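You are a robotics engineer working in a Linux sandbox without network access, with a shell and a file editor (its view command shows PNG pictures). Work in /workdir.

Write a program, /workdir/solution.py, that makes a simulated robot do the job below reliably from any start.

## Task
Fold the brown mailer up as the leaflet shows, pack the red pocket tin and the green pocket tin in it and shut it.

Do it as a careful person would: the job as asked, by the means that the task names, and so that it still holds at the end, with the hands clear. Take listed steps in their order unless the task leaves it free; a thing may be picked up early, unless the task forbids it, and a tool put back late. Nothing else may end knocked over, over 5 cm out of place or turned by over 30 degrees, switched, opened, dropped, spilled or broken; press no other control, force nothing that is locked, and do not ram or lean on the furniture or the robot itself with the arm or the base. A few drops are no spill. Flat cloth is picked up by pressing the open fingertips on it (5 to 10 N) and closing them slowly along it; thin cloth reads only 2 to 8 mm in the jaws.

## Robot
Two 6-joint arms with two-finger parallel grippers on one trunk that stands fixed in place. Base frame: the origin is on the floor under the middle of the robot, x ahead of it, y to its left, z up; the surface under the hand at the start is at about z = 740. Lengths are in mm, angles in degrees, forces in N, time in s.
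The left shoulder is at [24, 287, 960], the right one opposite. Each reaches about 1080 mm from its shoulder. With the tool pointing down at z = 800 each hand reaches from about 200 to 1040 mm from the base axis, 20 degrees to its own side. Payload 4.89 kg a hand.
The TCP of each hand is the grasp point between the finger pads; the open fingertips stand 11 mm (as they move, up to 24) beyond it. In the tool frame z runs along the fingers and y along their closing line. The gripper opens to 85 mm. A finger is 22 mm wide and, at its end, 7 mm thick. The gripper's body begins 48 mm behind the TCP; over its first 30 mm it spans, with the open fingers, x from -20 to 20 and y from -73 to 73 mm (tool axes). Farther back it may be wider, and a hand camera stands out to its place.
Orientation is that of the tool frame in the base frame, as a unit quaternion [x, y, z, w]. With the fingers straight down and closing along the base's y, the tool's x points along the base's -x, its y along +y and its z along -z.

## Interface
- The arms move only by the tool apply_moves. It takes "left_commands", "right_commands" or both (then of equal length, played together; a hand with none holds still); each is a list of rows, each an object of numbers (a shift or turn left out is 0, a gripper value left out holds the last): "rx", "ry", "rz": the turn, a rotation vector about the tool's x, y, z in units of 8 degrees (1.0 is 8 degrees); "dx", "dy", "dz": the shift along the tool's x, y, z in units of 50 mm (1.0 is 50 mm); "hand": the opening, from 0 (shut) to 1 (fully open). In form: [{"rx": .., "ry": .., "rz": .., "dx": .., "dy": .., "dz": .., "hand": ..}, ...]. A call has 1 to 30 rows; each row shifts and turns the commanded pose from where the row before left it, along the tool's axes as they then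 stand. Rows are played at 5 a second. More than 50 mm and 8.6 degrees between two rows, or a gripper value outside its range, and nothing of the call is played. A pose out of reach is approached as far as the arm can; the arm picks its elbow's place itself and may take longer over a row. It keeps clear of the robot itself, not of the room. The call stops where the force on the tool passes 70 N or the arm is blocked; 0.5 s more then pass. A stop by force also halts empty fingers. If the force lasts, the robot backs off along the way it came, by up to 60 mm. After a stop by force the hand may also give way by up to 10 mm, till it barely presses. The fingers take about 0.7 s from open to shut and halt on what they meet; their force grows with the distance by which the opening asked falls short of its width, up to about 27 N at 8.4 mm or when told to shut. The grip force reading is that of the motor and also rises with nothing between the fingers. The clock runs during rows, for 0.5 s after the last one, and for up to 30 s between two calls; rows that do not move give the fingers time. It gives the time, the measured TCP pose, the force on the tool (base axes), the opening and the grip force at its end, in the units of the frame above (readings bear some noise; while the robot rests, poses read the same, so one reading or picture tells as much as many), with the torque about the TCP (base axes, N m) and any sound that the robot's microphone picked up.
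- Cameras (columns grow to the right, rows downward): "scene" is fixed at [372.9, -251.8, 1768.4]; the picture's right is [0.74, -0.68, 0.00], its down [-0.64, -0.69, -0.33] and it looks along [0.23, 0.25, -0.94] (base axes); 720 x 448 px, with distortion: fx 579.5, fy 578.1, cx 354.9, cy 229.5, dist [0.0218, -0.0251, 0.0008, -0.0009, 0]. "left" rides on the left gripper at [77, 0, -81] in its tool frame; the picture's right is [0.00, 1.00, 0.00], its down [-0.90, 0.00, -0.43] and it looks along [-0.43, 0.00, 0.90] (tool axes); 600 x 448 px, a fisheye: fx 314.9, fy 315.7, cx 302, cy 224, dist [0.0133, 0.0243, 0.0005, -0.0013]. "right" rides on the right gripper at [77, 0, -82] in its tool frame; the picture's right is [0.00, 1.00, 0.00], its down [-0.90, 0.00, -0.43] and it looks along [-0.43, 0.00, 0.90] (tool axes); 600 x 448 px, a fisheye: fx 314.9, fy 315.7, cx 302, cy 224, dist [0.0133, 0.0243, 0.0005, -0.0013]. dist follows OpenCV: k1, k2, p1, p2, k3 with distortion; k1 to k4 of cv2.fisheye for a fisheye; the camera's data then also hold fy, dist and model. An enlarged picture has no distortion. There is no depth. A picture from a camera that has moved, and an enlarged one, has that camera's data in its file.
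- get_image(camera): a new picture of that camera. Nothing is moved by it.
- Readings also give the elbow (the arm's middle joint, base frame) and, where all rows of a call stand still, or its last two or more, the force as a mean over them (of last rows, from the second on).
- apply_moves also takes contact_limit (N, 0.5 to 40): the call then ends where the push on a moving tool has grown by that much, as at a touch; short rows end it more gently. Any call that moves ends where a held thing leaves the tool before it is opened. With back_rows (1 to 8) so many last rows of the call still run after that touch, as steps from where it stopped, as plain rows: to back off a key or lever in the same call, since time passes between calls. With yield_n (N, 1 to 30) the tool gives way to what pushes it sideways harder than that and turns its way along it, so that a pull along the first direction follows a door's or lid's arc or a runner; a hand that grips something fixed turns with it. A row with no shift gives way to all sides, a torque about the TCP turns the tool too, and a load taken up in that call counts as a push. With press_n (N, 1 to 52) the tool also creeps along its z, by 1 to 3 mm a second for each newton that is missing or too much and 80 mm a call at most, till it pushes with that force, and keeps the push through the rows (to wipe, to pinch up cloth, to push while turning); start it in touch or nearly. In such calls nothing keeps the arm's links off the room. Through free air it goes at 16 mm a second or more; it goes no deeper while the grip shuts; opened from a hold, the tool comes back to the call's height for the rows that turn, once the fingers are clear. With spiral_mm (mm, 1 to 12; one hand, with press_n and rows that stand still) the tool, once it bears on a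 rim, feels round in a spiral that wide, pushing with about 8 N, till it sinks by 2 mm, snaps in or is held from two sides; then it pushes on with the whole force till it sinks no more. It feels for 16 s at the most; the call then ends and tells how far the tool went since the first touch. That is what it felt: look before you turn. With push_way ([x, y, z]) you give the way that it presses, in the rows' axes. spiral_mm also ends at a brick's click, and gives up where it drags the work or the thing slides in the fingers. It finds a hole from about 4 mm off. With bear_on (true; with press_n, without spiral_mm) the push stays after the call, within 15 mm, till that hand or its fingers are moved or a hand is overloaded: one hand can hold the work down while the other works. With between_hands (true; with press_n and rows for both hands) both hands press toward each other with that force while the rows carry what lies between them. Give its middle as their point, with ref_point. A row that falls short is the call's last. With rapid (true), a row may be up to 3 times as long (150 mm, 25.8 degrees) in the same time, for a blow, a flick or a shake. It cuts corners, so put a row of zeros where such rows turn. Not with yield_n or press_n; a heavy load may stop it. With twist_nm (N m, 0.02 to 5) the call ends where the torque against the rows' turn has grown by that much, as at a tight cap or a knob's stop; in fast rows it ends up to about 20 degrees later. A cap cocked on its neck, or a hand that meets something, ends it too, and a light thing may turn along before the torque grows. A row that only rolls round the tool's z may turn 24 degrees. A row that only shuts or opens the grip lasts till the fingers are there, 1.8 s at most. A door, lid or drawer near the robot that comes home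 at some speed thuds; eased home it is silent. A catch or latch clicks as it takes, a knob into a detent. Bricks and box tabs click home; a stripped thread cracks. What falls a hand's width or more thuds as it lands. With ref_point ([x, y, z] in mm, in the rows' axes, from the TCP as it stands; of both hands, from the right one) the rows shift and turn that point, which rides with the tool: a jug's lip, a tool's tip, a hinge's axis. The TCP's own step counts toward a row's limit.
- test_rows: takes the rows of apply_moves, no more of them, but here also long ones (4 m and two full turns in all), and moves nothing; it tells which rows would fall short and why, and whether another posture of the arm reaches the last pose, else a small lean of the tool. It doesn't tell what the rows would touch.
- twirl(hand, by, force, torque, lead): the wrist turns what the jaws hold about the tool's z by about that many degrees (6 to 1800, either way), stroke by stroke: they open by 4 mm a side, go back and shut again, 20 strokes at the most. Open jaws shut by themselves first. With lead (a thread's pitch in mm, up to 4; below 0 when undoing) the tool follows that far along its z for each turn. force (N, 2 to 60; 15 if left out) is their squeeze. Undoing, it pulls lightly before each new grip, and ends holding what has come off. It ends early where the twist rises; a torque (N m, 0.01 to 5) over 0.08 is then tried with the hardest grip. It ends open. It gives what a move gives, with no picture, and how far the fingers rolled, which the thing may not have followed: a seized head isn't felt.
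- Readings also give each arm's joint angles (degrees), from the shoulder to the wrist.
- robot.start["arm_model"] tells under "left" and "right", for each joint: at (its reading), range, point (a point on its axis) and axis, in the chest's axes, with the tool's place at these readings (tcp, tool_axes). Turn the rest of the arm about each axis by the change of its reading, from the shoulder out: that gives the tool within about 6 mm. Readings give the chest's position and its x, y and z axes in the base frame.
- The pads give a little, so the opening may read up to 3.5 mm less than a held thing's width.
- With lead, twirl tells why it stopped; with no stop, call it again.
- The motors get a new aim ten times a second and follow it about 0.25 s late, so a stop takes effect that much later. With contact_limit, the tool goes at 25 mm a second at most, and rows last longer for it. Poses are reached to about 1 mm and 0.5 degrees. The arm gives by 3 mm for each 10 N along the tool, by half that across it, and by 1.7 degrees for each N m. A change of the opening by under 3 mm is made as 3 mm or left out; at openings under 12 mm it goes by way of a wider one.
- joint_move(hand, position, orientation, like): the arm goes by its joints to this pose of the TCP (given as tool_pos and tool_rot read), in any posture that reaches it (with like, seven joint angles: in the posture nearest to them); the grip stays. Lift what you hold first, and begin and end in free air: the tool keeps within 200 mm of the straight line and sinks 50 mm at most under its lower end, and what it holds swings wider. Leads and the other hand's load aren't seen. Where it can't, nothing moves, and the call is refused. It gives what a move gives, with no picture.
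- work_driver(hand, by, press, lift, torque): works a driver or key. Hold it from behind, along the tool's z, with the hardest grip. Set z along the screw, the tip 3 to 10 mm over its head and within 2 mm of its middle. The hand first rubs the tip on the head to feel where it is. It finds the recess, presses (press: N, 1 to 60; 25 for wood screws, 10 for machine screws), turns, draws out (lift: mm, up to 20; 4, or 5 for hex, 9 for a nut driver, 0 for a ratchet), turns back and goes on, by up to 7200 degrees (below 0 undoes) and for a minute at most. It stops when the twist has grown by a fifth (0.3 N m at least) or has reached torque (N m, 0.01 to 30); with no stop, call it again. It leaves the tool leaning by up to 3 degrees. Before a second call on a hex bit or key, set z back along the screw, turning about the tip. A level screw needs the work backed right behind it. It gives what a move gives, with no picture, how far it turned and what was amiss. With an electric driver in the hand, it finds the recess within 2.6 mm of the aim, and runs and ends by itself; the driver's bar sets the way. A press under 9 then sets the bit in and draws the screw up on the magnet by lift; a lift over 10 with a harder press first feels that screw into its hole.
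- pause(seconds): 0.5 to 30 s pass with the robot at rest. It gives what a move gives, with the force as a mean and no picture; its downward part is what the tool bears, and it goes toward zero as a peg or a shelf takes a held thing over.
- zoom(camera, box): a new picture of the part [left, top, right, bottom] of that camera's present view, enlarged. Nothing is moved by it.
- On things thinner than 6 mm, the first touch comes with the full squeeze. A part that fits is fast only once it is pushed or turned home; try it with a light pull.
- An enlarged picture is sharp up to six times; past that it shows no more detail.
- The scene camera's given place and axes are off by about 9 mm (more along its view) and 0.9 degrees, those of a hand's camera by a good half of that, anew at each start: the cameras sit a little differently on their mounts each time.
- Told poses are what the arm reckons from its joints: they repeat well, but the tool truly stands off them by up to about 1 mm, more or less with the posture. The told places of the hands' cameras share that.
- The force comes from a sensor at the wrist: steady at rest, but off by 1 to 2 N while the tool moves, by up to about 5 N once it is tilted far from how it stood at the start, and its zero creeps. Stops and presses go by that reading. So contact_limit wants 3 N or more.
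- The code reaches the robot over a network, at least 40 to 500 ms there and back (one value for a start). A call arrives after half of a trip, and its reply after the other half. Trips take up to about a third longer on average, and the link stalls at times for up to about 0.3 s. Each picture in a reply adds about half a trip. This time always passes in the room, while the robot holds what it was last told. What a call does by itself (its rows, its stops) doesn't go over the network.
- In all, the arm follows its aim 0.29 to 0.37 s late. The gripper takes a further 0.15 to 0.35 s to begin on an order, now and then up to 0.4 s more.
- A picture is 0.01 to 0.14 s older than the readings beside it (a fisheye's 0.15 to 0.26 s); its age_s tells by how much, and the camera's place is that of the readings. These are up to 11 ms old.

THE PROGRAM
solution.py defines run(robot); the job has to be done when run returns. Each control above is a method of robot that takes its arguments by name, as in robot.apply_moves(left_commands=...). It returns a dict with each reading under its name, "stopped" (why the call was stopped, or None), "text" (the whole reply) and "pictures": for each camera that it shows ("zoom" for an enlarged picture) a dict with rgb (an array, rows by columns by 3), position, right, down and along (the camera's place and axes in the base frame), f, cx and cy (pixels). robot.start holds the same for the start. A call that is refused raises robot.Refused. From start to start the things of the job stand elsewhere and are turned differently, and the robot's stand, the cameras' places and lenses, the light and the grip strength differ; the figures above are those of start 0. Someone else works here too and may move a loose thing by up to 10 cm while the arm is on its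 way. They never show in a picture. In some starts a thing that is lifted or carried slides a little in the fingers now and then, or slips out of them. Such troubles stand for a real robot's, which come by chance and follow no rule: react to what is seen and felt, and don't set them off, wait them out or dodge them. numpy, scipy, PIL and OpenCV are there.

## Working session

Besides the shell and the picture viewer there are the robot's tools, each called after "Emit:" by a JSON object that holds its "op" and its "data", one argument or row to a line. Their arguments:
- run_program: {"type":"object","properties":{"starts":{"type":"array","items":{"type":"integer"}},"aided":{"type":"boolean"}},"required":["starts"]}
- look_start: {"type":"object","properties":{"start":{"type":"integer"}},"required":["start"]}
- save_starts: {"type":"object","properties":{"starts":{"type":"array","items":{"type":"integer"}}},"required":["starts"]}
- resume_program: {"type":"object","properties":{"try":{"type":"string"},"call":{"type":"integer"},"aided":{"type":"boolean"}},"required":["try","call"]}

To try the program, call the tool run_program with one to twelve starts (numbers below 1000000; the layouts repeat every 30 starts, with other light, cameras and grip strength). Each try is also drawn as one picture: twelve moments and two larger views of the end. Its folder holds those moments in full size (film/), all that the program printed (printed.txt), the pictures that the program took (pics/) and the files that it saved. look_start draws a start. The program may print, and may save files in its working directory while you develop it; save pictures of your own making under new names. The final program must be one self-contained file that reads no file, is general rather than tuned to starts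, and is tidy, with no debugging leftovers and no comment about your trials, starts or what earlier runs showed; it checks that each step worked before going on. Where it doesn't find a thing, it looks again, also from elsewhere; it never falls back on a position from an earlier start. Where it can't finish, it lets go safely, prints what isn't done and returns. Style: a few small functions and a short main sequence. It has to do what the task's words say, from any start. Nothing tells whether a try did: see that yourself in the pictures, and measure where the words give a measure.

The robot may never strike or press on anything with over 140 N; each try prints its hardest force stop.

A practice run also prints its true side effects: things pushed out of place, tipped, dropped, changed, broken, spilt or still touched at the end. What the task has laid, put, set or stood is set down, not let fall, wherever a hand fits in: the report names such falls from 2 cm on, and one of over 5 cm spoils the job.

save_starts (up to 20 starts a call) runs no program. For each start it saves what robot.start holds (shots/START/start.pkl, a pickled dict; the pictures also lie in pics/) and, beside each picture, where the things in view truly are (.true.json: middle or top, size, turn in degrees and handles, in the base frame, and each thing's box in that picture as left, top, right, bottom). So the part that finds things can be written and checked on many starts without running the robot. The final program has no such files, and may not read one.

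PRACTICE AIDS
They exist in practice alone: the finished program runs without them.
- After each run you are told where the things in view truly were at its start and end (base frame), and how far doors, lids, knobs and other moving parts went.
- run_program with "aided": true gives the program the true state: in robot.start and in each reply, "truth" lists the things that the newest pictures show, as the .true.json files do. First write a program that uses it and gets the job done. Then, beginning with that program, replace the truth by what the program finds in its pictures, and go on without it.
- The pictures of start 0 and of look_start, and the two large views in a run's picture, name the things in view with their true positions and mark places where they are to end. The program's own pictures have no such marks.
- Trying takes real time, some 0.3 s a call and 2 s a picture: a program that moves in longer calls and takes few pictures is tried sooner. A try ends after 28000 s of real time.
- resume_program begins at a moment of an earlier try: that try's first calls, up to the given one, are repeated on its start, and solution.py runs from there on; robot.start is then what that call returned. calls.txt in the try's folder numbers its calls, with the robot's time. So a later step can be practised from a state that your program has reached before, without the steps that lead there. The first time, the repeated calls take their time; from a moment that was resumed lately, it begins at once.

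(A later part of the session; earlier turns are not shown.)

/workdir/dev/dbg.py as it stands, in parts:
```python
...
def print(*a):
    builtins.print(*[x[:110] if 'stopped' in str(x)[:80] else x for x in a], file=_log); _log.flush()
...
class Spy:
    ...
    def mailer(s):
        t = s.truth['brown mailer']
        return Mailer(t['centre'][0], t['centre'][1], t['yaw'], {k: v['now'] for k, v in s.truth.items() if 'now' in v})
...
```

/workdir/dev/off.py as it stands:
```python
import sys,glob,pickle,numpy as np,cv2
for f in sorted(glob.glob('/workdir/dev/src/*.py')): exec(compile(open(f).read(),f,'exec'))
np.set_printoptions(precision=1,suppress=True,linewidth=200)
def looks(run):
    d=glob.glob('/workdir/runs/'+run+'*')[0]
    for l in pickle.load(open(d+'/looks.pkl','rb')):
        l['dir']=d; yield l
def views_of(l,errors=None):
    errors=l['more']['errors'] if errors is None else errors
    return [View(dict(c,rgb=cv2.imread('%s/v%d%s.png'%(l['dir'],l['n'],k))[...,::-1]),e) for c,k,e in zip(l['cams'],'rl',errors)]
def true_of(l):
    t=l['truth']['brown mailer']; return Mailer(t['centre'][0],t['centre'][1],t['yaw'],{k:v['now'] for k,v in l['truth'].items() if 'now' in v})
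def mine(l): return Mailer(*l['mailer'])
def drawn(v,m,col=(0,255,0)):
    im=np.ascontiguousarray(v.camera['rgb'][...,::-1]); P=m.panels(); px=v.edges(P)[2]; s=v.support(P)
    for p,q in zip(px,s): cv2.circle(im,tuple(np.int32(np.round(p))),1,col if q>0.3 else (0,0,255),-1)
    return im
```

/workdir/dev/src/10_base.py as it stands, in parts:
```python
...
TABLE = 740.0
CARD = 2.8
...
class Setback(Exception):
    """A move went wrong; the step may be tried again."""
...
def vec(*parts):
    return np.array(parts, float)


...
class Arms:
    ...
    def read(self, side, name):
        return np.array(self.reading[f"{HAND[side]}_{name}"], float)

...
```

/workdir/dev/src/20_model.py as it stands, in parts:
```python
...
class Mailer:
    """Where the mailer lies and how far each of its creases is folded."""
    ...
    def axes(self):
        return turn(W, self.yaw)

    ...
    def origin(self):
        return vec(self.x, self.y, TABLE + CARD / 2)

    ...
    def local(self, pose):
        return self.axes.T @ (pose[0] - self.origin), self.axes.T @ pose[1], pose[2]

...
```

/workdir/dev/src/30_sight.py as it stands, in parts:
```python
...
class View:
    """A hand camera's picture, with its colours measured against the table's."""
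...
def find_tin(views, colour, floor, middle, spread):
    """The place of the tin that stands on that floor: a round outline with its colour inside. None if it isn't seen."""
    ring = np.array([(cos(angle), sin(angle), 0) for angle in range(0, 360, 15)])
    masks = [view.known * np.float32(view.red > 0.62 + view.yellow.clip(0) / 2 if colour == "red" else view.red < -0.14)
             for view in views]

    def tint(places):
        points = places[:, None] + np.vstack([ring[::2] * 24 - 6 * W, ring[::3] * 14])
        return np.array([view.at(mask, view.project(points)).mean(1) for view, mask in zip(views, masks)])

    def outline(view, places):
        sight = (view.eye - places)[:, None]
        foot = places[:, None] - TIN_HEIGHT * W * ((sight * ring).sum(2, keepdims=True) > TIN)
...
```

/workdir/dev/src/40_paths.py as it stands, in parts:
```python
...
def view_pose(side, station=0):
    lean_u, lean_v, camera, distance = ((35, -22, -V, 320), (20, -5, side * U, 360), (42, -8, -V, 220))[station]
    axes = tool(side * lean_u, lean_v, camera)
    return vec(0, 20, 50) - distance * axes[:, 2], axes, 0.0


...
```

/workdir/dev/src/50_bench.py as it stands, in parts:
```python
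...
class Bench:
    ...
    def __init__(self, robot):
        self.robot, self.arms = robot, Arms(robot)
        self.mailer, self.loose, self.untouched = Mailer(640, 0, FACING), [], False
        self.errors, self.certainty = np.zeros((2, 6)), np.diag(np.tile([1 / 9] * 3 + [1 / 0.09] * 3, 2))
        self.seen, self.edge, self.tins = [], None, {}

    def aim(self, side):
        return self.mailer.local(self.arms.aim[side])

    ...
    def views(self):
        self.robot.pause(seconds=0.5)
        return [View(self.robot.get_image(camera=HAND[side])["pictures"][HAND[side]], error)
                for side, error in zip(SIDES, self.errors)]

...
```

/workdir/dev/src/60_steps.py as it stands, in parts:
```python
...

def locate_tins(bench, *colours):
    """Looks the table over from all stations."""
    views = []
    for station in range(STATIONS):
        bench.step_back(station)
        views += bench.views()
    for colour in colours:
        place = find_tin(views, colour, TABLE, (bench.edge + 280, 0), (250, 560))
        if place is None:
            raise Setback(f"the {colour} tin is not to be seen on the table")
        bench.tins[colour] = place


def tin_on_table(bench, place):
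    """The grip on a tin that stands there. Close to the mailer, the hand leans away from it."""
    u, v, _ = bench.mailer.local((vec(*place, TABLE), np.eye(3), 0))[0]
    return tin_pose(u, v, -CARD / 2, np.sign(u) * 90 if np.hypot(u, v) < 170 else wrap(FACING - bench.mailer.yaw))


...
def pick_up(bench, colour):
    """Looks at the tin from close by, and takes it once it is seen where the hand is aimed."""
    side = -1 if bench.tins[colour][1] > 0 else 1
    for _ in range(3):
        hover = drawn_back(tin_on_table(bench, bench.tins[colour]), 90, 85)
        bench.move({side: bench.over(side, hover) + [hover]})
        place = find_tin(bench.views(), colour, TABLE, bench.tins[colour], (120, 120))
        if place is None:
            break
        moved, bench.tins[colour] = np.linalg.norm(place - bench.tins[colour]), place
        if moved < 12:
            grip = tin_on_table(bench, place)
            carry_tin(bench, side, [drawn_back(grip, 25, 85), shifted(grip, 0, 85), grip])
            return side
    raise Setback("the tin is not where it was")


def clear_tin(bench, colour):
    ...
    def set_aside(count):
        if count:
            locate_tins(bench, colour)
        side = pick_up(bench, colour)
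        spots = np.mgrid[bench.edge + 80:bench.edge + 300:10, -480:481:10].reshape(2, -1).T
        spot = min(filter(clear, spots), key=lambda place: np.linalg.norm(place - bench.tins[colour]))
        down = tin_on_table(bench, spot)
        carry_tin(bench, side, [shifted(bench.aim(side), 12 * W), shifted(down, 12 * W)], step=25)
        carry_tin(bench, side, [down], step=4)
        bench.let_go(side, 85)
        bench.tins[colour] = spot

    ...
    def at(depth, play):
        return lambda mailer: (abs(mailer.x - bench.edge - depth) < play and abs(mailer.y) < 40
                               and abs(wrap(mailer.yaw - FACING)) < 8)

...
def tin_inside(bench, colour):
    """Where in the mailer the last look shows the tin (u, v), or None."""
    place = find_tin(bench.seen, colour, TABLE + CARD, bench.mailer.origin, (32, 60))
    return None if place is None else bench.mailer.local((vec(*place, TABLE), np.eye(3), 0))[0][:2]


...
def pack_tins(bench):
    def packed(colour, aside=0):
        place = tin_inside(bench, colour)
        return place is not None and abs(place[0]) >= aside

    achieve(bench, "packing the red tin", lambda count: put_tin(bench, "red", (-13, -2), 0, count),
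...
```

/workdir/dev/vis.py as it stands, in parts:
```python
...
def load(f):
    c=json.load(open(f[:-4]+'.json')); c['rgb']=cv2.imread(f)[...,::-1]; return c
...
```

```bash
cd /workdir; cat dev/src/10_base.py; cat tmp/v3.py; cat dev/tins.py; ls runs | tail -30; cat runs/048_start64/printed.txt
```

```text
"""Folds a flat roll-end mailer, packs two pocket tins in it and shuts it.

Mailer axes: u to the right, v toward the lid, w up, from the middle of the base panel.
A pose is (position, rotation, opening). Lengths are in mm, angles in degrees.
"""
import contextlib
import copy
import itertools
import re

import cv2
import numpy as np
from scipy.linalg import block_diag
from scipy.ndimage import map_coordinates
from scipy.spatial.transform import Rotation

TABLE = 740.0
CARD = 2.8
TIN, TIN_HEIGHT = 27.0, 18.0
HAND = {-1: "left", 1: "right"}
SIDES = (1, -1)
STATIONS = 3
FACING = -90.0  # the mailer's yaw with its front wall toward the robot


class Setback(Exception):
    """A move went wrong; the step may be tried again."""


class Unfinished(Exception):
    """A step could not be done."""


# ---------------------------------------------------------------- geometry

def vec(*parts):
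    return np.array(parts, float)


def unit(v):
    return np.asarray(v, float) / np.linalg.norm(v)


def sin(degrees):
    return np.sin(np.radians(degrees))


def cos(degrees):
    return np.cos(np.radians(degrees))


def turn(axis, degrees):
    return cv2.Rodrigues(unit(axis) * np.radians(degrees))[0]


def wrap(degrees):
    return (degrees + 180) % 360 - 180


def steps(first, last, step):
    return np.linspace(first, last, int(np.ceil(abs(last - first) / step)) + 1)


U, V, W = np.eye(3)


def tool(lean_u=0, lean_v=0, camera=-V):
    """Tool axes, pointing down, with the wrist leaning over by the two angles."""
    z = -unit([np.tan(np.radians(lean_u)), np.tan(np.radians(lean_v)), 1])
    x = unit(camera - z * (camera @ z))
    return np.column_stack([x, np.cross(z, x), z])


def finger_length(opening):
    """How far the fingertips stand beyond the TCP."""
    return np.sqrt(57.5 ** 2 - (opening / 2 - 5.7) ** 2) - 33.0


def tips_at(point, axes, opening=0.0):
    """The pose that has the middle between the fingertips at a point."""
    return point - axes[:, 2] * finger_length(opening), axes, opening


def shifted(pose, by, opening=None):
    return pose[0] + by, pose[1], pose[2] if opening is None else opening


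def drawn_back(pose, distance, opening=None):
    return shifted(pose, -distance * pose[1][:, 2], opening)


def risen(pose, height):
    """A nearly upright hand rises along its own axis, so that its back stays off the card that it leans away from."""
    along = pose[1][:, 2]
    return shifted(pose, (along / along[2] if along[2] < -0.92 else W) * max(0, height - pose[0][2]))


def swung(pose, pivot, axis, degrees):
    rotation = turn(axis, degrees)
    return pivot + rotation @ (pose[0] - pivot), rotation @ pose[1], pose[2]


# ---------------------------------------------------------------- the arms

class Arms:
    """Plays lists of poses (base frame) on the hands, keyed by side: -1 left, 1 right."""

    def __init__(self, robot):
        self.robot = robot
        self.reading, self.clicks = robot.start, 0
        self.aim = {side: self.pose(side) for side in SIDES}

    def read(self, side, name):
        return np.array(self.reading[f"{HAND[side]}_{name}"], float)

    def pose(self, side):
        axes = Rotation.from_quat(self.read(side, "tool_rot")).as_matrix()
        return self.read(side, "tool_pos"), axes, min(85.0, float(self.read(side, "grip_width")))

    def path(self, side, poses, step):
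        """The poses, with as many between them as the limits of a row ask for."""
        path, (place, axes, _) = [], self.aim[side]
        for to_place, to_axes, opening in poses:
            rotation = Rotation.from_matrix(axes.T @ to_axes).as_rotvec()
            count = int(np.ceil(max(1, np.linalg.norm(to_place - place) / step, np.linalg.norm(rotation) / 0.145)))
            for share in np.arange(1, count + 1) / count:
                path.append((place + share * (to_place - place),
                             axes @ Rotation.from_rotvec(share * rotation).as_matrix(), opening))
            place, axes = to_place, to_axes
        return path

    def row(self, side, pose):
        place, axes, _ = self.aim[side]
        shift = axes.T @ (pose[0] - place) / 50
        rotation = np.degrees(Rotation.from_matrix(axes.T @ pose[1]).as_rotvec()) / 8
        self.aim[side] = pose
        return dict(zip(("dx", "dy", "dz", "rx", "ry", "rz", "hand"), map(float, [*shift, *rotation, np.clip(pose[2] / 85, 0, 1)])))

    def move(self, ways, step=45, **limits):
        """Moves the hands together. Returns why they stopped early, or None."""
        paths = {side: self.path(side, poses, step) for side, poses in ways.items()}
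        held = dict(self.aim)
        count, first = max(map(len, paths.values())), 0
        while first < count:
            last = min(count, first + 30)
            rows = {HAND[side] + "_commands": [self.row(side, path[min(i, len(path) - 1)]) for i in range(first, last)]
                    for side, path in paths.items()}
            self.reading = self.robot.apply_moves(**rows, **limits)
            self.clicks += "click" in str(self.reading.get("heard"))
            why = self.reading["stopped"] or next((key for key in self.reading if "out of reach" in key), None)
            if why:
                self.aim = {side: (*self.pose(side)[:2], self.aim[side][2]) for side in SIDES}
                if "left the tool" not in why:
                    return why
                last = first + int(re.search(r"row (\d+)", why).group(1))
                paths = {side: [pose] * count for side, pose in held.items()} | paths
            first = last
        return None

    def realign(self, side, pose):
        """Rows are relative, so their errors add up; a move by the joints makes the aim exact again."""
        with contextlib.suppress(self.robot.Refused):
            self.reading = self.robot.joint_move(hand=HAND[side], position=pose[0].tolist(),
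                                                 orientation=Rotation.from_matrix(pose[1]).as_quat().tolist(),
                                                 like=self.read(side, "joint angles").tolist())
            self.aim[side] = (*(self.pose(side) if self.reading["stopped"] else pose)[:2], self.aim[side][2])

exec(open('/workdir/dev/off.py').read())
import json
def pv(f):
    j=json.load(open(f[:-3]+'json')); j.setdefault('f',j.get('fx')); return View(dict(j,rgb=cv2.imread(f)[...,::-1]),np.zeros(6))
P=sorted(glob.glob('runs/048_start64/pics/*.png'))
ims=[]
for f in P[-16:-14]:
    v=pv(f); print(f)
    s=np.s_[50:210,220:400]
    im=np.uint8(255*(v.camera['rgb'][...,::-1]/255)**0.5)[s]
    ims.append(np.hstack([im,cv2.applyColorMap(np.uint8(np.clip((v.red[s]+0.3)*255/1.3,0,255)),cv2.COLORMAP_JET),cv2.cvtColor(np.uint8(255*(v.red[s]<-0.14))|np.uint8(110*(v.red[s]>0.62+v.yellow[s].clip(0)/2)),cv2.COLOR_GRAY2BGR)]))
cv2.imwrite('tmp/m.png',cv2.resize(np.vstack(ims),None,fx=1.5,fy=1.5))
import sys,glob,cv2,numpy as np
rows=[]
for d in sorted(sum((glob.glob('/workdir/runs/'+r+'*') for r in sys.argv[1:]),[])):
    p=sorted(glob.glob(d+'/pics/*right*.png'))
    if len(p)<8: continue
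    im=np.hstack([cv2.resize(cv2.imread(p[i])[10:230,160:440],(160,126),interpolation=cv2.INTER_AREA) for i in (-5,-1)])
    im=np.uint8(255*(im/255)**0.7); cv2.putText(im,d.split('start')[-1],(2,14),0,0.5,(0,255,255),1); rows.append(im)
while len(rows)%3: rows.append(rows[0]*0)
cv2.imwrite('/workdir/tmp/m.png',np.vstack([np.hstack(rows[i:i+3]) for i in range(0,len(rows),3)]))
044_start42
044_start49
044_start51
045_start35
045_start40
045_start52
046_start60
046_start61
046_start62
046_start67
046_start69
046_start71
047_start74
047_start75
047_start76
047_start80
047_start83
047_start84
047_start85
047_start87
047_start88
048_start63
048_start64
048_start66
048_start68
048_start73
048_start77
048_start78
048_start86
048_start89
packing the green tin: stopped in row 4 (right hand): the force on the tool passed its limit at 85 N (the readings are from after the stop); the commanded pose is now the measured one
Gave up: making out the mailer. Not done: pack tins, shut lid
```

```bash
cd /workdir; cat dev/off.py; cat dev/final.sh; ls runs/048_start64/pics | grep png | tail -22 | tr '\n' ' '; ls runs/048_start64; python3 tmp/v3.py; grep -n "def view_pose" -A12 dev/src/40_paths.py; grep -n "def tin_pose" -A8 dev/src/40_paths.py
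```

```text
import sys,glob,pickle,numpy as np,cv2
for f in sorted(glob.glob('/workdir/dev/src/*.py')): exec(compile(open(f).read(),f,'exec'))
np.set_printoptions(precision=1,suppress=True,linewidth=200)
def looks(run):
    d=glob.glob('/workdir/runs/'+run+'*')[0]
    for l in pickle.load(open(d+'/looks.pkl','rb')):
        l['dir']=d; yield l
def views_of(l,errors=None):
    errors=l['more']['errors'] if errors is None else errors
    return [View(dict(c,rgb=cv2.imread('%s/v%d%s.png'%(l['dir'],l['n'],k))[...,::-1]),e) for c,k,e in zip(l['cams'],'rl',errors)]
def true_of(l):
    t=l['truth']['brown mailer']; return Mailer(t['centre'][0],t['centre'][1],t['yaw'],{k:v['now'] for k,v in l['truth'].items() if 'now' in v})
def mine(l): return Mailer(*l['mailer'])
def drawn(v,m,col=(0,255,0)):
    im=np.ascontiguousarray(v.camera['rgb'][...,::-1]); P=m.panels(); px=v.edges(P)[2]; s=v.support(P)
    for p,q in zip(px,s): cv2.circle(im,tuple(np.int32(np.round(p))),1,col if q>0.3 else (0,0,255),-1)
    return im
#!/bin/bash
cd /workdir; cat dev/src/*.py dev/main.py > solution.py; python3 -m py_compile solution.py
391_right.png 392_left.png 395_right.png 396_left.png 400_right.png 401_left.png 410_right.png 411_left.png 416_right.png 417_left.png 422_right.png 423_left.png 428_right.png 429_left.png 432_right.png 433_left.png 442_right.png 443_left.png 448_right.png 449_left.png 454_right.png 455_left.png calls.txt
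film
film.png
pics
printed.txt
solution.py
runs/048_start64/pics/410_right.png
runs/048_start64/pics/411_left.png
126:def view_pose(side, station=0):
127-    lean_u, lean_v, camera, distance = ((35, -22, -V, 320), (20, -5, side * U, 360), (42, -8, -V, 220))[station]
128-    axes = tool(side * lean_u, lean_v, camera)
129-    return vec(0, 20, 50) - distance * axes[:, 2], axes, 0.0
130-
131-
132-def cage_pose(blank, corner, heading, play):
133-    """The shut fingers upright on the table, in the corner between an ear and a side flap (base frame)."""
134-    axes = turn(W, heading) @ tool()
135-    room = 12.3 + play
136-    return blank.placed(tips_at(vec(*corner * (vec(132.4, 53.3) + room), 0.2 - CARD / 2), axes))
137-
138-
108:def tin_pose(u, v, floor, heading, opening=0.0):
109-    """Holds a tin by its sides. The hand leans toward the heading, counted from the front."""
110-    return tips_at(vec(u, v, floor + 4), turn(W, heading) @ tool(0, -15), opening)
111-
112-
113-def lid_path(mailer, first, last):
114-    return [against(mailer, "lid", 10, 196, {"lid": fold}, tool(np.interp(fold, (0, 60), (55, 25)), np.interp(fold, (0, 60), (25, 0)), U))
115-            for fold in steps(first, last, 8)]
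116-
```

View /workdir/tmp/m.png

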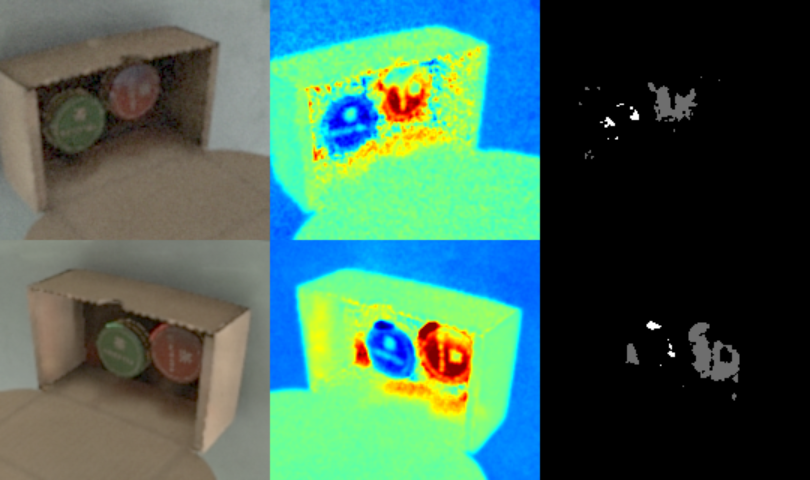

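```bash
cd /workdir; cat > dev/inbox.py <<'EOF'
# offline check of the in-box tin finder on the recorded unaided runs
exec(open('/workdir/dev/off.py').read())
import json,inspect
from multiprocessing import Pool
def pv(f):
    j=json.load(open(f[:-3]+'json')); j.setdefault('f',j.get('fx')); return View(dict(j,rgb=cv2.imread(f)[...,::-1]),np.zeros(6))
def station0(a,b):
    A,B=(json.load(open(f[:-3]+'json')) for f in (a,b))
    pa,pb=np.array(A['position']),np.array(B['position'])
    return abs(pa[2]-pb[2])<6 and abs(pa[0]-pb[0])<8 and abs(A['along'][1]+B['along'][1])<0.05 and 0.3<abs(A['along'][1])<0.6 and abs(pa[1]-pb[1])>380,(pa+pb)/2
def pairs(d):
    P=sorted(glob.glob(d+'/pics/*right.png')); out=[]
    for f in P:
        n=int(f.split('/')[-1].split('_')[0]); g=d+'/pics/%03d_left.png'%(n+1)
        if n and glob.glob(g):
            ok,m=station0(f,g)
            if ok: out.append((n,f,g,m))
    return out
if __name__=='__main__':
    for n,f,g,m in pairs('runs/048_start64')[-8:]: print(n,m)
    print(view_pose(1)[0]+view_pose(1)[1]@vec(77,0,-81))
    for d in sorted(glob.glob('runs/04[678]*')): print(d[-2:],len(pairs(d)),end='; ')
EOF
python3 dev/inbox.py; nproc
```

```text
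360 [ 499.9    2.7 1083.9]
379 [ 499.3    2.7 1083.3]
391 [ 499.5    3.  1083.4]
410 [ 499.5    5.1 1083.2]
416 [ 499.4    4.6 1083.2]
428 [ 590.9    4.8 1007.7]
442 [ 499.1    4.6 1083.3]
454 [ 590.5    4.8 1007.5]
[ 204.5 -179.1  342. ]
60 29; 61 29; 62 29; 67 30; 69 30; 71 30; 74 28; 75 30; 76 28; 80 29; 83 29; 84 29; 85 29; 87 30; 88 28; 63 29; 64 29; 66 30; 68 29; 73 28; 77 29; 78 30; 86 30; 89 32; 2
```

```bash
cd /workdir; python3 - <<'EOF'
import re
s=open('dev/inbox.py').read()
s=s[:s.index("if __name__")]
s+='''
src=inspect.getsource(find_tin) if False else open('dev/src/30_sight.py').read().split('def find_tin')[1]
def variant(a,b):
    g=dict(globals()); t='def find_tin'+src; assert a in t
    exec(t.replace(a,b).replace('return places[scores.argmax(), :2] if scores.max() > 0.45 else None','return (*places[scores.argmax(), :2],scores.max(),tint(places[[scores.argmax()]]).max())'),g); return g['find_tin']
OFF=(view_pose(1)[0]+view_pose(1)[1]@vec(77,0,-81))[1]
def one(d):
    out=d[-2:]+' '
    P=[p for p in pairs(d) if p[3][2]>1060][-11:]
    for n,f,g,m in P:
        V_=[pv(f),pv(g)]; o=vec(m[0]-OFF,m[1]); t=''
        for fn,c in FN:
            r=fn(V_,c,TABLE+CARD,o,(32,60))
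            t+='-' if r is None else str(min(9,int(r[3]*10))) if r[2]>0.45 else '.'
        out+=t+' '
    return out
FN=[(variant('-0.14','-0.14'),'red')]+[(variant('-0.14',x),'green') for x in ('-0.14','0.0','0.1','0.2')]
if __name__=='__main__':
    print(OFF)
    with Pool(2) as p:
        for r in p.imap(one,sorted(glob.glob('runs/04[678]*'))): print(r)
'''
open('dev/inbox.py','w').write(s)
EOF
time python3 dev/inbox.py
```

```text
-179.09403000008842
60 ----- ---34 ----- 9---- 9---- 98999 99999 99999 99999 53444 ----- 
61 ----- ----- ----- 7---- 8---- 76999 87999 77999 87999 64455 ----- 
62 ----- ----- ----- 8---- 9---- 97999 97999 97999 97999 45455 ----- 
67 ----- ----- ----- 9---- 9---- 99999 98999 98999 98999 74455 ----- 
69 ----- 9---- 9---- 9---- 9---- 97999 97999 98999 98999 65545 ----- 
71 ----- ----- ----- 9---- 9---- 99999 99999 98999 99999 74555 ----- 
74 ----- ----- ----- 9---- 9---- 97999 98999 97999 98999 54556 ----- 
75 ----- ----- ----- 9---- 9---- 96999 96999 97999 97999 84555 ----- 
76 ----- ----- ----- 9---- 9---- 96999 96999 96999 97999 65445 ----- 
80 ----- ----- ----- 9---- 9---- 98999 99999 98999 98999 75555 ----- 
83 ----- ----- ----- 7---- 9---- 85789 86888 76999 86789 5-445 ----- 
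84 ----- ----- ----- ----- 9---- 97999 96999 96899 96899 74445 ----- 
85 ----- --244 ----- 8---- 9---- 86778 86899 86778 86799 44444 ----- 
87 ----- ----- ----- 5---2 6---- 55788 54679 45678 54778 4-455 ----- 
88 ----- ----- ----- 7---- 6---- 76999 97999 77999 97999 53355 ----- 
63 ----- ----- ----- 9---- 9---- 98999 97999 98999 97999 74445 ----- 
64 ----- ----- ----- ----- ----- ----- 6---- 4---- 5-589 5-589 ---52 
66 ----- ----- ----- 9---- 9---- 97999 96999 96999 97899 73444 ----- 
68 ----- ----- ----- 9---- 9---- 96789 87899 98999 98999 53445 ----- 
73 ----- ----- ----- 5---- 9---- 96999 97999 97999 97999 54445 ----- 
77 ----- ----- ----- 9---- 9---- 98999 99999 99999 99999 64555 ----- 
78 ----- ----- ----- 9---- 8---- 99999 89999 89999 89999 75455 ----- 
86 ----- ----- ----- 9---- 9---- 98999 97999 98999 99999 74556 ----. 
89 ----- 5---- 4---- 5---- 4---2 44799 44699 64799 63799 4-234 ----- 
real	0m29.931s
user	0m55.866s
sys	0m1.080s
```

```bash
cd /workdir; cat > tmp/v4.py <<'EOF'
exec(open('/workdir/dev/inbox.py').read().split("src=inspect")[0])
for d in ('runs/046_start69','runs/048_start89'):
    P=sorted(glob.glob(d+'/pics/*right.png'))[-24:-8]
    calls=open(d+'/calls.txt').read().split('\n')
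    print(d)
    for f in P:
        n=int(f.split('/')[-1].split('_')[0]); g=d+'/pics/%03d_left.png'%(n+1)
        V_=[pv(f),pv(g)]
        print(n,[np.round(v.eye).astype(int).tolist() for v in V_],find_tin(V_,'green',TABLE,(700,0),(300,560)))
print(calls[400:404])
EOF
python3 tmp/v4.py
```

```text
runs/046_start69
337 [[400, -204, 1082], [493, 339, 914]] None
343 [[400, -204, 1083], [484, 180, 840]] None
352 [[400, -204, 1082], [400, 206, 1084]] [ 732.  -324.5]
356 [[400, -204, 1082], [424, -31, 1090]] [ 447. -235.]
364 [[400, -204, 1082], [399, 206, 1084]] [ 746.  -340.5]
369 [[613, -341, 912], [399, 206, 1084]] [ 745.5 -341. ]
374 [[488, -118, 838], [399, 206, 1084]] [ 582.5 -174. ]
384 [[401, -202, 1083], [399, 208, 1084]] [ 574.5 -147.5]
391 [[401, -202, 1083], [400, 209, 1084]] [ 574. -147.]
397 [[567, -220, 1178], [565, 226, 1180]] [ 576.5 -154.5]
403 [[492, -192, 1007], [492, 199, 1009]] None
407 [[572, -278, 912], [492, 199, 1009]] [ 574.  -161.5]
412 [[487, -118, 839], [492, 199, 1009]] [ 582. -174.]
422 [[401, -201, 1083], [400, 208, 1084]] [599.5 -19. ]
426 [[401, -201, 1083], [416, 95, 1039]] [599.  -19.5]
440 [[402, -202, 1083], [400, 208, 1084]] [599. -20.]
runs/048_start89
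359 [[344, -204, 1082], [345, 207, 1085]] [ 597.5 -443. ]
363 [[344, -204, 1083], [403, 340, 914]] None
369 [[344, -204, 1083], [442, 187, 840]] None
378 [[345, -203, 1083], [345, 208, 1085]] [ 600.  -444.5]
382 [[345, -203, 1083], [368, -15, 1090]] [ 597.  -441.5]
390 [[345, -203, 1083], [345, 208, 1084]] [ 599.  -440.5]
395 [[481, -447, 912], [345, 208, 1084]] [ 598.  -452.5]
404 [[345, -202, 1083], [345, 209, 1084]] None
410 [[345, -202, 1083], [345, 209, 1084]] None
416 [[511, -220, 1178], [510, 226, 1179]] None
423 [[437, -192, 1008], [437, 199, 1009]] [ 505.5 -453. ]
427 [[386, -456, 913], [437, 199, 1009]] [ 503.5 -459.5]
432 [[423, -111, 839], [437, 199, 1009]] None
441 [[346, -202, 1083], [346, 209, 1084]] [530.5 -25. ]
445 [[346, -202, 1083], [368, 107, 1039]] [530.5 -19. ]
459 [[346, -203, 1083], [345, 208, 1084]] [530.  -23.5]
['401 703.1 s get_image', '402 706.6 s apply_moves', '403 710.6 s apply_moves', '404 713.7 s apply_moves']
```

```bash
cd /workdir
python3 - <<'EOF'
def sub(f,a,b):
    s=open(f).read(); assert s.count(a)==1,(a,s.count(a)); open(f,'w').write(s.replace(a,b))
f='dev/src/30_sight.py'
sub(f,'''    masks = [view.known * np.float32(view.red > 0.62 + view.yellow.clip(0) / 2 if colour == "red" else view.red < -0.14)
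''','''    greenish = 0.05 if floor > TABLE else -0.14  # the card casts its colour on a tin in the mailer
    masks = [view.known * np.float32(view.red > 0.62 + view.yellow.clip(0) / 2 if colour == "red" else view.red < greenish)
''')
f='dev/src/60_steps.py'
sub(f,'''def locate_tins(bench, *colours):
''','''def tin_outside(bench, views, colour, middle, spread):
    """Where on the open table the views show the tin."""
    place = find_tin(views, colour, TABLE, middle, spread)
    if place is None or (abs(bench.mailer.local_place(place)) < (100, 65)).all():
        raise Setback(f"the {colour} tin is not to be seen on the table")
    return place


def locate_tins(bench, *colours):
''')
sub(f,'''        place = find_tin(views, colour, TABLE, (bench.edge + 280, 0), (250, 560))
        if place is None:
            raise Setback(f"the {colour} tin is not to be seen on the table")
        bench.tins[colour] = place
''','''        bench.tins[colour] = tin_outside(bench, views, colour, (bench.edge + 280, 0), (250, 560))
''')
sub(f,'''    u, v, _ = bench.mailer.local((vec(*place, TABLE), np.eye(3), 0))[0]
''','''    u, v = bench.mailer.local_place(place)
''')
sub(f,'''        place = find_tin(bench.views(), colour, TABLE, bench.tins[colour], (120, 120))
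        if place is None:
            break
''','''        place = tin_outside(bench, bench.views(), colour, bench.tins[colour], (120, 120))
''')
sub(f,'''raise Setback("the tin is not where it was")''','''raise Setback("the tin does not stay where it was")''')
sub(f,'''bench.mailer.local((vec(*place, TABLE), np.eye(3), 0))[0][:2]
''','''bench.mailer.local_place(place)
''')
sub(f,'''    side = pick_up(bench, colour)
    taken = bench.aim(side)
''','''    side = pick_up(bench, colour)
    del bench.tins[colour]
    taken = bench.aim(side)
''')
sub(f,'''        return place is not None and abs(place[0]) >= aside
''','''        return colour not in bench.tins and place is not None and abs(place[0]) >= aside
''')
EOF
cat dev/src/20_model.py | sed -n 40,90p
```

```text
    """Where the mailer lies and how far each of its creases is folded."""

    def __init__(self, x, y, yaw, folds=None):
        self.x, self.y, self.yaw = x, y, yaw
        self.folds = {name: 0.0 for name in PANELS if name != "base"} | (folds or {})

    def folded(self, folds):
        return Mailer(self.x, self.y, self.yaw, self.folds | folds)

    @property
    def flat(self):
        return not any(self.folds.values())

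    @property
    def axes(self):
        return turn(W, self.yaw)

    @property
    def origin(self):
        return vec(self.x, self.y, TABLE + CARD / 2)

    def placed(self, pose):
        """A pose in the mailer's axes, told in the base frame."""
        return self.origin + self.axes @ pose[0], self.axes @ pose[1], pose[2]

    def local(self, pose):
        return self.axes.T @ (pose[0] - self.origin), self.axes.T @ pose[1], pose[2]

    def squared(self, pose):
        """A pose meant for a mailer that faces the robot, told in the axes of this one."""
        return swung(pose, np.zeros(3), W, FACING - self.yaw)

    def frames(self, folds=None):
        """For each panel, the rotation and shift that take its flat outline to where it stands."""
        folds, frames = self.folds | (folds or {}), {"base": (np.eye(3), np.zeros(3))}
        for name, (parent, point, crease, _) in PANELS.items():
            if parent:
                (axes, shift), fold = frames[parent], turn(crease, folds[name])
                frames[name] = axes @ fold, shift + axes @ (point - fold @ point)
        return frames

    def panels(self):
        """The same in the base frame, as two arrays."""
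        axes, shifts = map(np.array, zip(*self.frames().values()))
        return self.axes @ axes, self.origin + shifts @ self.axes.T

    def outside(self, name, u, v, folds=None):
        """A point of a panel's outer face (given as on the flat blank) and the face's normal."""
        axes, shift = self.frames(folds)[name]
        return shift + axes @ vec(u, v, -CARD / 2), -axes[:, 2]
```

```bash
cd /workdir; python3 - <<'EOF'
def sub(f,a,b):
    s=open(f).read(); assert s.count(a)==1,(a,s.count(a)); open(f,'w').write(s.replace(a,b))
f='dev/src/60_steps.py'
sub(f,"    del bench.tins[colour]\n","    bench.carried.add(colour)\n")
sub(f,"return colour not in bench.tins and place","return colour in bench.carried and place")
sub('dev/src/50_bench.py',"self.seen, self.edge, self.tins = [], None, {}","self.seen, self.edge, self.tins, self.carried = [], None, {}, set()")
sub('dev/src/20_model.py','''    def squared(self, pose):
''','''    def local_place(self, place):
        """The u and v of a place on the table."""
        return (place - self.origin[:2]) @ self.axes[:2, :2]

    def squared(self, pose):
''')
EOF
dev/final.sh; diff tmp/final_v1.py solution.py; python3 - <<'EOF'
exec(open('/workdir/dev/off.py').read())
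m=Mailer(600,20,-70); p=vec(700,-100)
print(m.local_place(p), m.local((vec(*p,TABLE),np.eye(3),0))[0])
EOF
sed -n 405,416p runs/048_start64/calls.txt | tr '\n' ';'
```

```text
234a235,238
>     def local_place(self, place):
>         """The u and v of a place on the table."""
>         return (place - self.origin[:2]) @ self.axes[:2, :2]
> 
441c445,446
<     masks = [view.known * np.float32(view.red > 0.62 + view.yellow.clip(0) / 2 if colour == "red" else view.red < -0.14)
---
>     greenish = 0.05 if floor > TABLE else -0.14  # the card casts its colour on a tin in the mailer
>     masks = [view.known * np.float32(view.red > 0.62 + view.yellow.clip(0) / 2 if colour == "red" else view.red < greenish)
630c635
<         self.seen, self.edge, self.tins = [], None, {}
---
>         self.seen, self.edge, self.tins, self.carried = [], None, {}, set()
749a755,762
> def tin_outside(bench, views, colour, middle, spread):
>     """Where on the open table the views show the tin."""
>     place = find_tin(views, colour, TABLE, middle, spread)
>     if place is None or (abs(bench.mailer.local_place(place)) < (100, 65)).all():
>         raise Setback(f"the {colour} tin is not to be seen on the table")
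>     return place
> 
> 
757,760c770
<         place = find_tin(views, colour, TABLE, (bench.edge + 280, 0), (250, 560))
<         if place is None:
<             raise Setback(f"the {colour} tin is not to be seen on the table")
<         bench.tins[colour] = place
---
>         bench.tins[colour] = tin_outside(bench, views, colour, (bench.edge + 280, 0), (250, 560))
765c775
<     u, v, _ = bench.mailer.local((vec(*place, TABLE), np.eye(3), 0))[0]
---
>     u, v = bench.mailer.local_place(place)
785,787c795
<         place = find_tin(bench.views(), colour, TABLE, bench.tins[colour], (120, 120))
<         if place is None:
<             break
---
>         place = tin_outside(bench, bench.views(), colour, bench.tins[colour], (120, 120))
793c801
<     raise Setback("the tin is not where it was")
---
>     raise Setback("the tin does not stay where it was")
1002c1010
<     return None if place is None else bench.mailer.local((vec(*place, TABLE), np.eye(3), 0))[0][:2]
---
>     return None if place is None else bench.mailer.local_place(place)
1010a1019
>     bench.carried.add(colour)
1040c1049
<         return place is not None and abs(place[0]) >= aside
---
>         return colour in bench.carried and place is not None and abs(place[0]) >= aside
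[147.   52.9] [147.   52.9  -1.4]
405 703.0 s get_image;406 708.5 s apply_moves;407 709.5 s joint_move;408 710.4 s joint_move;409 711.5 s pause;410 711.5 s get_image;411 711.7 s get_image;412 715.5 s apply_moves;413 717.6 s apply_moves;414 719.1 s apply_moves;415 720.0 s joint_move;416 720.9 s joint_move;
```

Emit:
{"op": "run_program", "data": {
  "starts": [64,90,91,92,93,94,95,96,97,98,99]
}}

```text
start 64: the program ran to its end; ended at 889 s after 492 calls; force stops 0; side effects: none; picture: runs/049_start64/film.png
truly, at the start (base frame, mm): brown mailer middle [749.0, 41.0, 741.0], turned 101.0 degrees; red pocket tin middle [852.0, 238.0, 749.0], turned 3.0 degrees; brown mailer inside top [745.0, 41.0, 743.0], turned 101.0 degrees; green pocket tin middle [766.0, -309.0, 749.0], turned 113.0 degrees; brown mailer right inner wall middle [712.0, 227.0, 741.0], turned to -0.0 degrees (shut 90.0, open 0.0); brown mailer right lid wing middle [568.0, 107.0, 741.0], turned to 0.0 degrees (shut 90.0, open 0.0); brown mailer right back ear middle [648.0, 131.0, 741.0], turned to 0.0 degrees (shut 90.0, open 0.0); brown mailer right wall top middle [718.0, 193.0, 741.0], turned to -0.0 degrees (shut 90.0, open 0.0); brown mailer left inner wall middle [786.0, -144.0, 741.0], turned to -0.0 degrees (shut 90.0, open 0.0); brown mailer right outer wall middle [725.0, 159.0, 741.0], turned to -0.0 degrees (shut 90.0, open 0.0); brown mailer left wall top middle [780.0, -110.0, 741.0], turned to -0.0 degrees (shut 90.0, open 0.0); brown mailer left back ear middle [690.0, -80.0, 741.0], turned to 0.0 degrees (shut 90.0, open 0.0); brown mailer left lid wing middle [608.0, -89.0, 741.0], turned to 0.0 degrees (shut 90.0, open 0.0); brown mailer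 left outer wall middle [773.0, -76.0, 741.0], turned to -0.0 degrees (shut 90.0, open 0.0); brown mailer right front ear middle [808.0, 163.0, 741.0], turned to -0.0 degrees (shut 90.0, open 0.0); brown mailer lid middle [588.0, 9.0, 741.0], turned to -0.0 degrees (shut 90.0, open 0.0)
truly, at the end (base frame, mm): brown mailer right wall top middle [665.0, -79.0, 804.0], turned to 92.0 degrees (shut 90.0, open 0.0); brown mailer left wall top middle [676.0, 91.0, 804.0], turned to 92.3 degrees (shut 90.0, open 0.0); brown mailer right lid wing middle [667.0, -69.0, 779.0], turned to 95.5 degrees (shut 90.0, open 0.0); brown mailer right outer wall middle [665.0, -82.0, 773.0], turned to 89.6 degrees (shut 90.0, open 0.0); brown mailer left lid wing middle [677.0, 80.0, 779.0], turned to 95.8 degrees (shut 90.0, open 0.0); brown mailer right inner wall middle [666.0, -75.0, 774.0], turned to 87.3 degrees (shut 90.0, open 0.0); brown mailer left outer wall middle [676.0, 94.0, 773.0], turned to 89.6 degrees (shut 90.0, open 0.0); brown mailer left inner wall middle [675.0, 87.0, 774.0], turned to 87.0 degrees (shut 90.0, open 0.0); brown mailer lid middle [671.0, 6.0, 802.0], turned to 91.5 degrees (shut 90.0, open 0.0); brown mailer front wall middle [619.0, 9.0, 773.0], turned to 89.3 degrees (shut 90.0, open 0.0); brown mailer tuck flap middle [622.0, 9.0, 772.0], turned to 88.1 degrees (shut 90.0, open 0.0); brown mailer back wall middle [721.0, 3.0, 773.0], turned to 91.1 degrees (shut 90.0, open 0.0)
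truly, parts that move: brown mailer right inner wall turns from 90 (shut) to 0 (open) degrees: -0 at the start, -0 to 108.6 on the way, 87.3 at the end; brown mailer right lid wing turns from 90 (shut) to 0 (open) degrees: 0 at the start, -10.1 to 172 on the way, 95.5 at the end; brown mailer right back ear turns from 90 (shut) to 0 (open) degrees: 0 at the start, -45.4 to 162.7 on the way, 89.5 at the end; brown mailer right wall top turns from 90 (shut) to 0 (open) degrees: -0 at the start, -0 to 99 on the way, 92 at the end; brown mailer left inner wall turns from 90 (shut) to 0 (open) degrees: -0 at the start, -0 to 108.7 on the way, 87 at the end; brown mailer right outer wall turns from 90 (shut) to 0 (open) degrees: -0 at the start, -0 to 90.3 on the way, 89.6 at the end; brown mailer left wall top turns from 90 (shut) to 0 (open) degrees: -0 at the start, -0.4 to 98.3 on the way, 92.3 at the end; brown mailer left back ear turns from 90 (shut) to 0 (open) degrees: 0 at the start, -45.4 to 168.9 on the way, 89.5 at the end
packing the green tin: the tin is not in the jaws
The mailer is folded, packed and shut.

start 90: the program ran to its end; ended at 923 s after 463 calls; force stops 0; side effects: none; picture: runs/049_start90/film.png
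truly, at the start (base frame, mm): brown mailer middle [563.0, -28.0, 741.0], turned -121.0 degrees; red pocket tin middle [542.0, 268.0, 749.0], turned -123.0 degrees; brown mailer inside top [566.0, -30.0, 743.0], turned -121.0 degrees; green pocket tin middle [707.0, -410.0, 749.0], turned -42.0 degrees; brown mailer right lid wing middle [651.0, -199.0, 741.0], turned to 0.0 degrees (shut 90.0, open 0.0); brown mailer right back ear middle [576.0, -162.0, 741.0], turned to 0.0 degrees (shut 90.0, open 0.0); brown mailer left inner wall middle [662.0, 133.0, 741.0], turned to -0.0 degrees (shut 90.0, open 0.0); brown mailer left front ear middle [550.0, 107.0, 741.0], turned to -0.0 degrees (shut 90.0, open 0.0); brown mailer left wall top middle [644.0, 104.0, 741.0], turned to -0.0 degrees (shut 90.0, open 0.0); brown mailer right inner wall middle [464.0, -189.0, 741.0], turned to -0.0 degrees (shut 90.0, open 0.0); brown mailer right wall top middle [482.0, -160.0, 741.0], turned to -0.0 degrees (shut 90.0, open 0.0); brown mailer left outer wall middle [626.0, 75.0, 741.0], turned to -0.0 degrees (shut 90.0, open 0.0); brown mailer right outer wall middle [500.0, -130.0, 741.0], turned to -0.0 degrees (shut 90.0, open 0.0); brown mailer lid middle [703.0, -114.0, 741.0], turned to -0.0 degrees (shut 90.0, open 0.0); brown mailer tuck flap middle [770.0, -154.0, 741.0], turned to -0.0 degrees (shut 90.0, open 0.0); brown mailer back wall middle [634.0, -71.0, 741.0], turned to -0.0 degrees (shut 90.0, open 0.0)
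truly, at the end (base frame, mm): brown mailer middle [528.0, 9.0, 741.0], turned -93.0 degrees; brown mailer right wall top middle [523.0, -76.0, 804.0], turned to 91.9 degrees (shut 90.0, open 0.0); brown mailer left wall top middle [534.0, 95.0, 804.0], turned to 91.8 degrees (shut 90.0, open 0.0); brown mailer right lid wing middle [525.0, -65.0, 779.0], turned to 96.5 degrees (shut 90.0, open 0.0); brown mailer right outer wall middle [523.0, -79.0, 773.0], turned to 89.6 degrees (shut 90.0, open 0.0); brown mailer right inner wall middle [524.0, -72.0, 774.0], turned to 87.5 degrees (shut 90.0, open 0.0); brown mailer left lid wing middle [534.0, 83.0, 779.0], turned to 97.0 degrees (shut 90.0, open 0.0); brown mailer left outer wall middle [534.0, 98.0, 773.0], turned to 89.6 degrees (shut 90.0, open 0.0); brown mailer left inner wall middle [533.0, 91.0, 774.0], turned to 87.5 degrees (shut 90.0, open 0.0); brown mailer lid middle [529.0, 9.0, 802.0], turned to 91.4 degrees (shut 90.0, open 0.0); brown mailer front wall middle [477.0, 13.0, 773.0], turned to 89.2 degrees (shut 90.0, open 0.0); brown mailer tuck flap middle [480.0, 12.0, 772.0], turned to 88.1 degrees (shut 90.0, open 0.0); brown mailer back wall middle [579.0, 6.0, 773.0], turned to 91.2 degrees (shut 90.0, open 0.0)
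truly, parts that move: brown mailer right lid wing turns from 90 (shut) to 0 (open) degrees: 0 at the start, -9.7 to 172 on the way, 96.5 at the end; brown mailer right back ear turns from 90 (shut) to 0 (open) degrees: 0 at the start, -46.6 to 164.7 on the way, 89.5 at the end; brown mailer left inner wall turns from 90 (shut) to 0 (open) degrees: -0 at the start, -0 to 108.9 on the way, 87.5 at the end; brown mailer left front ear turns from 90 (shut) to 0 (open) degrees: -0 at the start, -43.9 to 172 on the way, 89.7 at the end; brown mailer left wall top turns from 90 (shut) to 0 (open) degrees: -0 at the start, -0.5 to 99 on the way, 91.8 at the end; brown mailer right inner wall turns from 90 (shut) to 0 (open) degrees: -0 at the start, -0 to 109 on the way, 87.5 at the end; brown mailer right wall top turns from 90 (shut) to 0 (open) degrees: -0 at the start, -0 to 98 on the way, 91.9 at the end; brown mailer left outer wall turns from 90 (shut) to 0 (open) degrees: -0 at the start, -0 to 90.5 on the way, 89.6 at the end
setting the red tin aside: the tin is not in the jaws
The mailer is folded, packed and shut.

start 91: the program ran to its end; ended at 834 s after 446 calls; force stops 0; side effects: none; picture: runs/049_start91/film.png
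truly, at the start (base frame, mm): brown mailer middle [568.0, 43.0, 741.0], turned -101.0 degrees; red pocket tin middle [762.0, 253.0, 749.0], turned -167.0 degrees; brown mailer inside top [572.0, 42.0, 743.0], turned -101.0 degrees; green pocket tin middle [574.0, -253.0, 749.0], turned -86.0 degrees; brown mailer left inner wall middle [604.0, 228.0, 741.0], turned to -0.0 degrees (shut 90.0, open 0.0); brown mailer left wall top middle [598.0, 195.0, 741.0], turned to -0.0 degrees (shut 90.0, open 0.0); brown mailer left outer wall middle [591.0, 160.0, 741.0], turned to -0.0 degrees (shut 90.0, open 0.0); brown mailer left back ear middle [669.0, 132.0, 741.0], turned to 0.0 degrees (shut 90.0, open 0.0); brown mailer right inner wall middle [532.0, -143.0, 741.0], turned to -0.0 degrees (shut 90.0, open 0.0); brown mailer right lid wing middle [710.0, -87.0, 741.0], turned to 0.0 degrees (shut 90.0, open 0.0); brown mailer left front ear middle [509.0, 164.0, 741.0], turned to -0.0 degrees (shut 90.0, open 0.0); brown mailer right back ear middle [627.0, -79.0, 741.0], turned to 0.0 degrees (shut 90.0, open 0.0); brown mailer right wall top middle [538.0, -109.0, 741.0], turned to -0.0 degrees (shut 90.0, open 0.0); brown mailer left lid wing middle [749.0, 109.0, 741.0], turned to 0.0 degrees (shut 90.0, open 0.0); brown mailer right outer wall middle [545.0, -75.0, 741.0], turned to -0.0 degrees (shut 90.0, open 0.0); brown mailer lid middle [729.0, 11.0, 741.0], turned to -0.0 degrees (shut 90.0, open 0.0)
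truly, at the end (base frame, mm): brown mailer middle [521.0, -4.0, 741.0], turned -92.0 degrees; brown mailer left wall top middle [525.0, 81.0, 804.0], turned to 94.3 degrees (shut 90.0, open 0.0); brown mailer right wall top middle [518.0, -89.0, 804.0], turned to 91.7 degrees (shut 90.0, open 0.0); brown mailer left lid wing middle [526.0, 70.0, 779.0], turned to 97.6 degrees (shut 90.0, open 0.0); brown mailer right lid wing middle [520.0, -78.0, 779.0], turned to 96.2 degrees (shut 90.0, open 0.0); brown mailer left outer wall middle [525.0, 85.0, 773.0], turned to 89.6 degrees (shut 90.0, open 0.0); brown mailer right outer wall middle [518.0, -92.0, 773.0], turned to 89.6 degrees (shut 90.0, open 0.0); brown mailer left inner wall middle [525.0, 78.0, 773.0], turned to 85.0 degrees (shut 90.0, open 0.0); brown mailer right inner wall middle [518.0, -85.0, 774.0], turned to 87.6 degrees (shut 90.0, open 0.0); brown mailer lid middle [522.0, -4.0, 802.0], turned to 91.5 degrees (shut 90.0, open 0.0); brown mailer front wall middle [469.0, -2.0, 773.0], turned to 89.3 degrees (shut 90.0, open 0.0); brown mailer back wall middle [572.0, -6.0, 773.0], turned to 91.1 degrees (shut 90.0, open 0.0)
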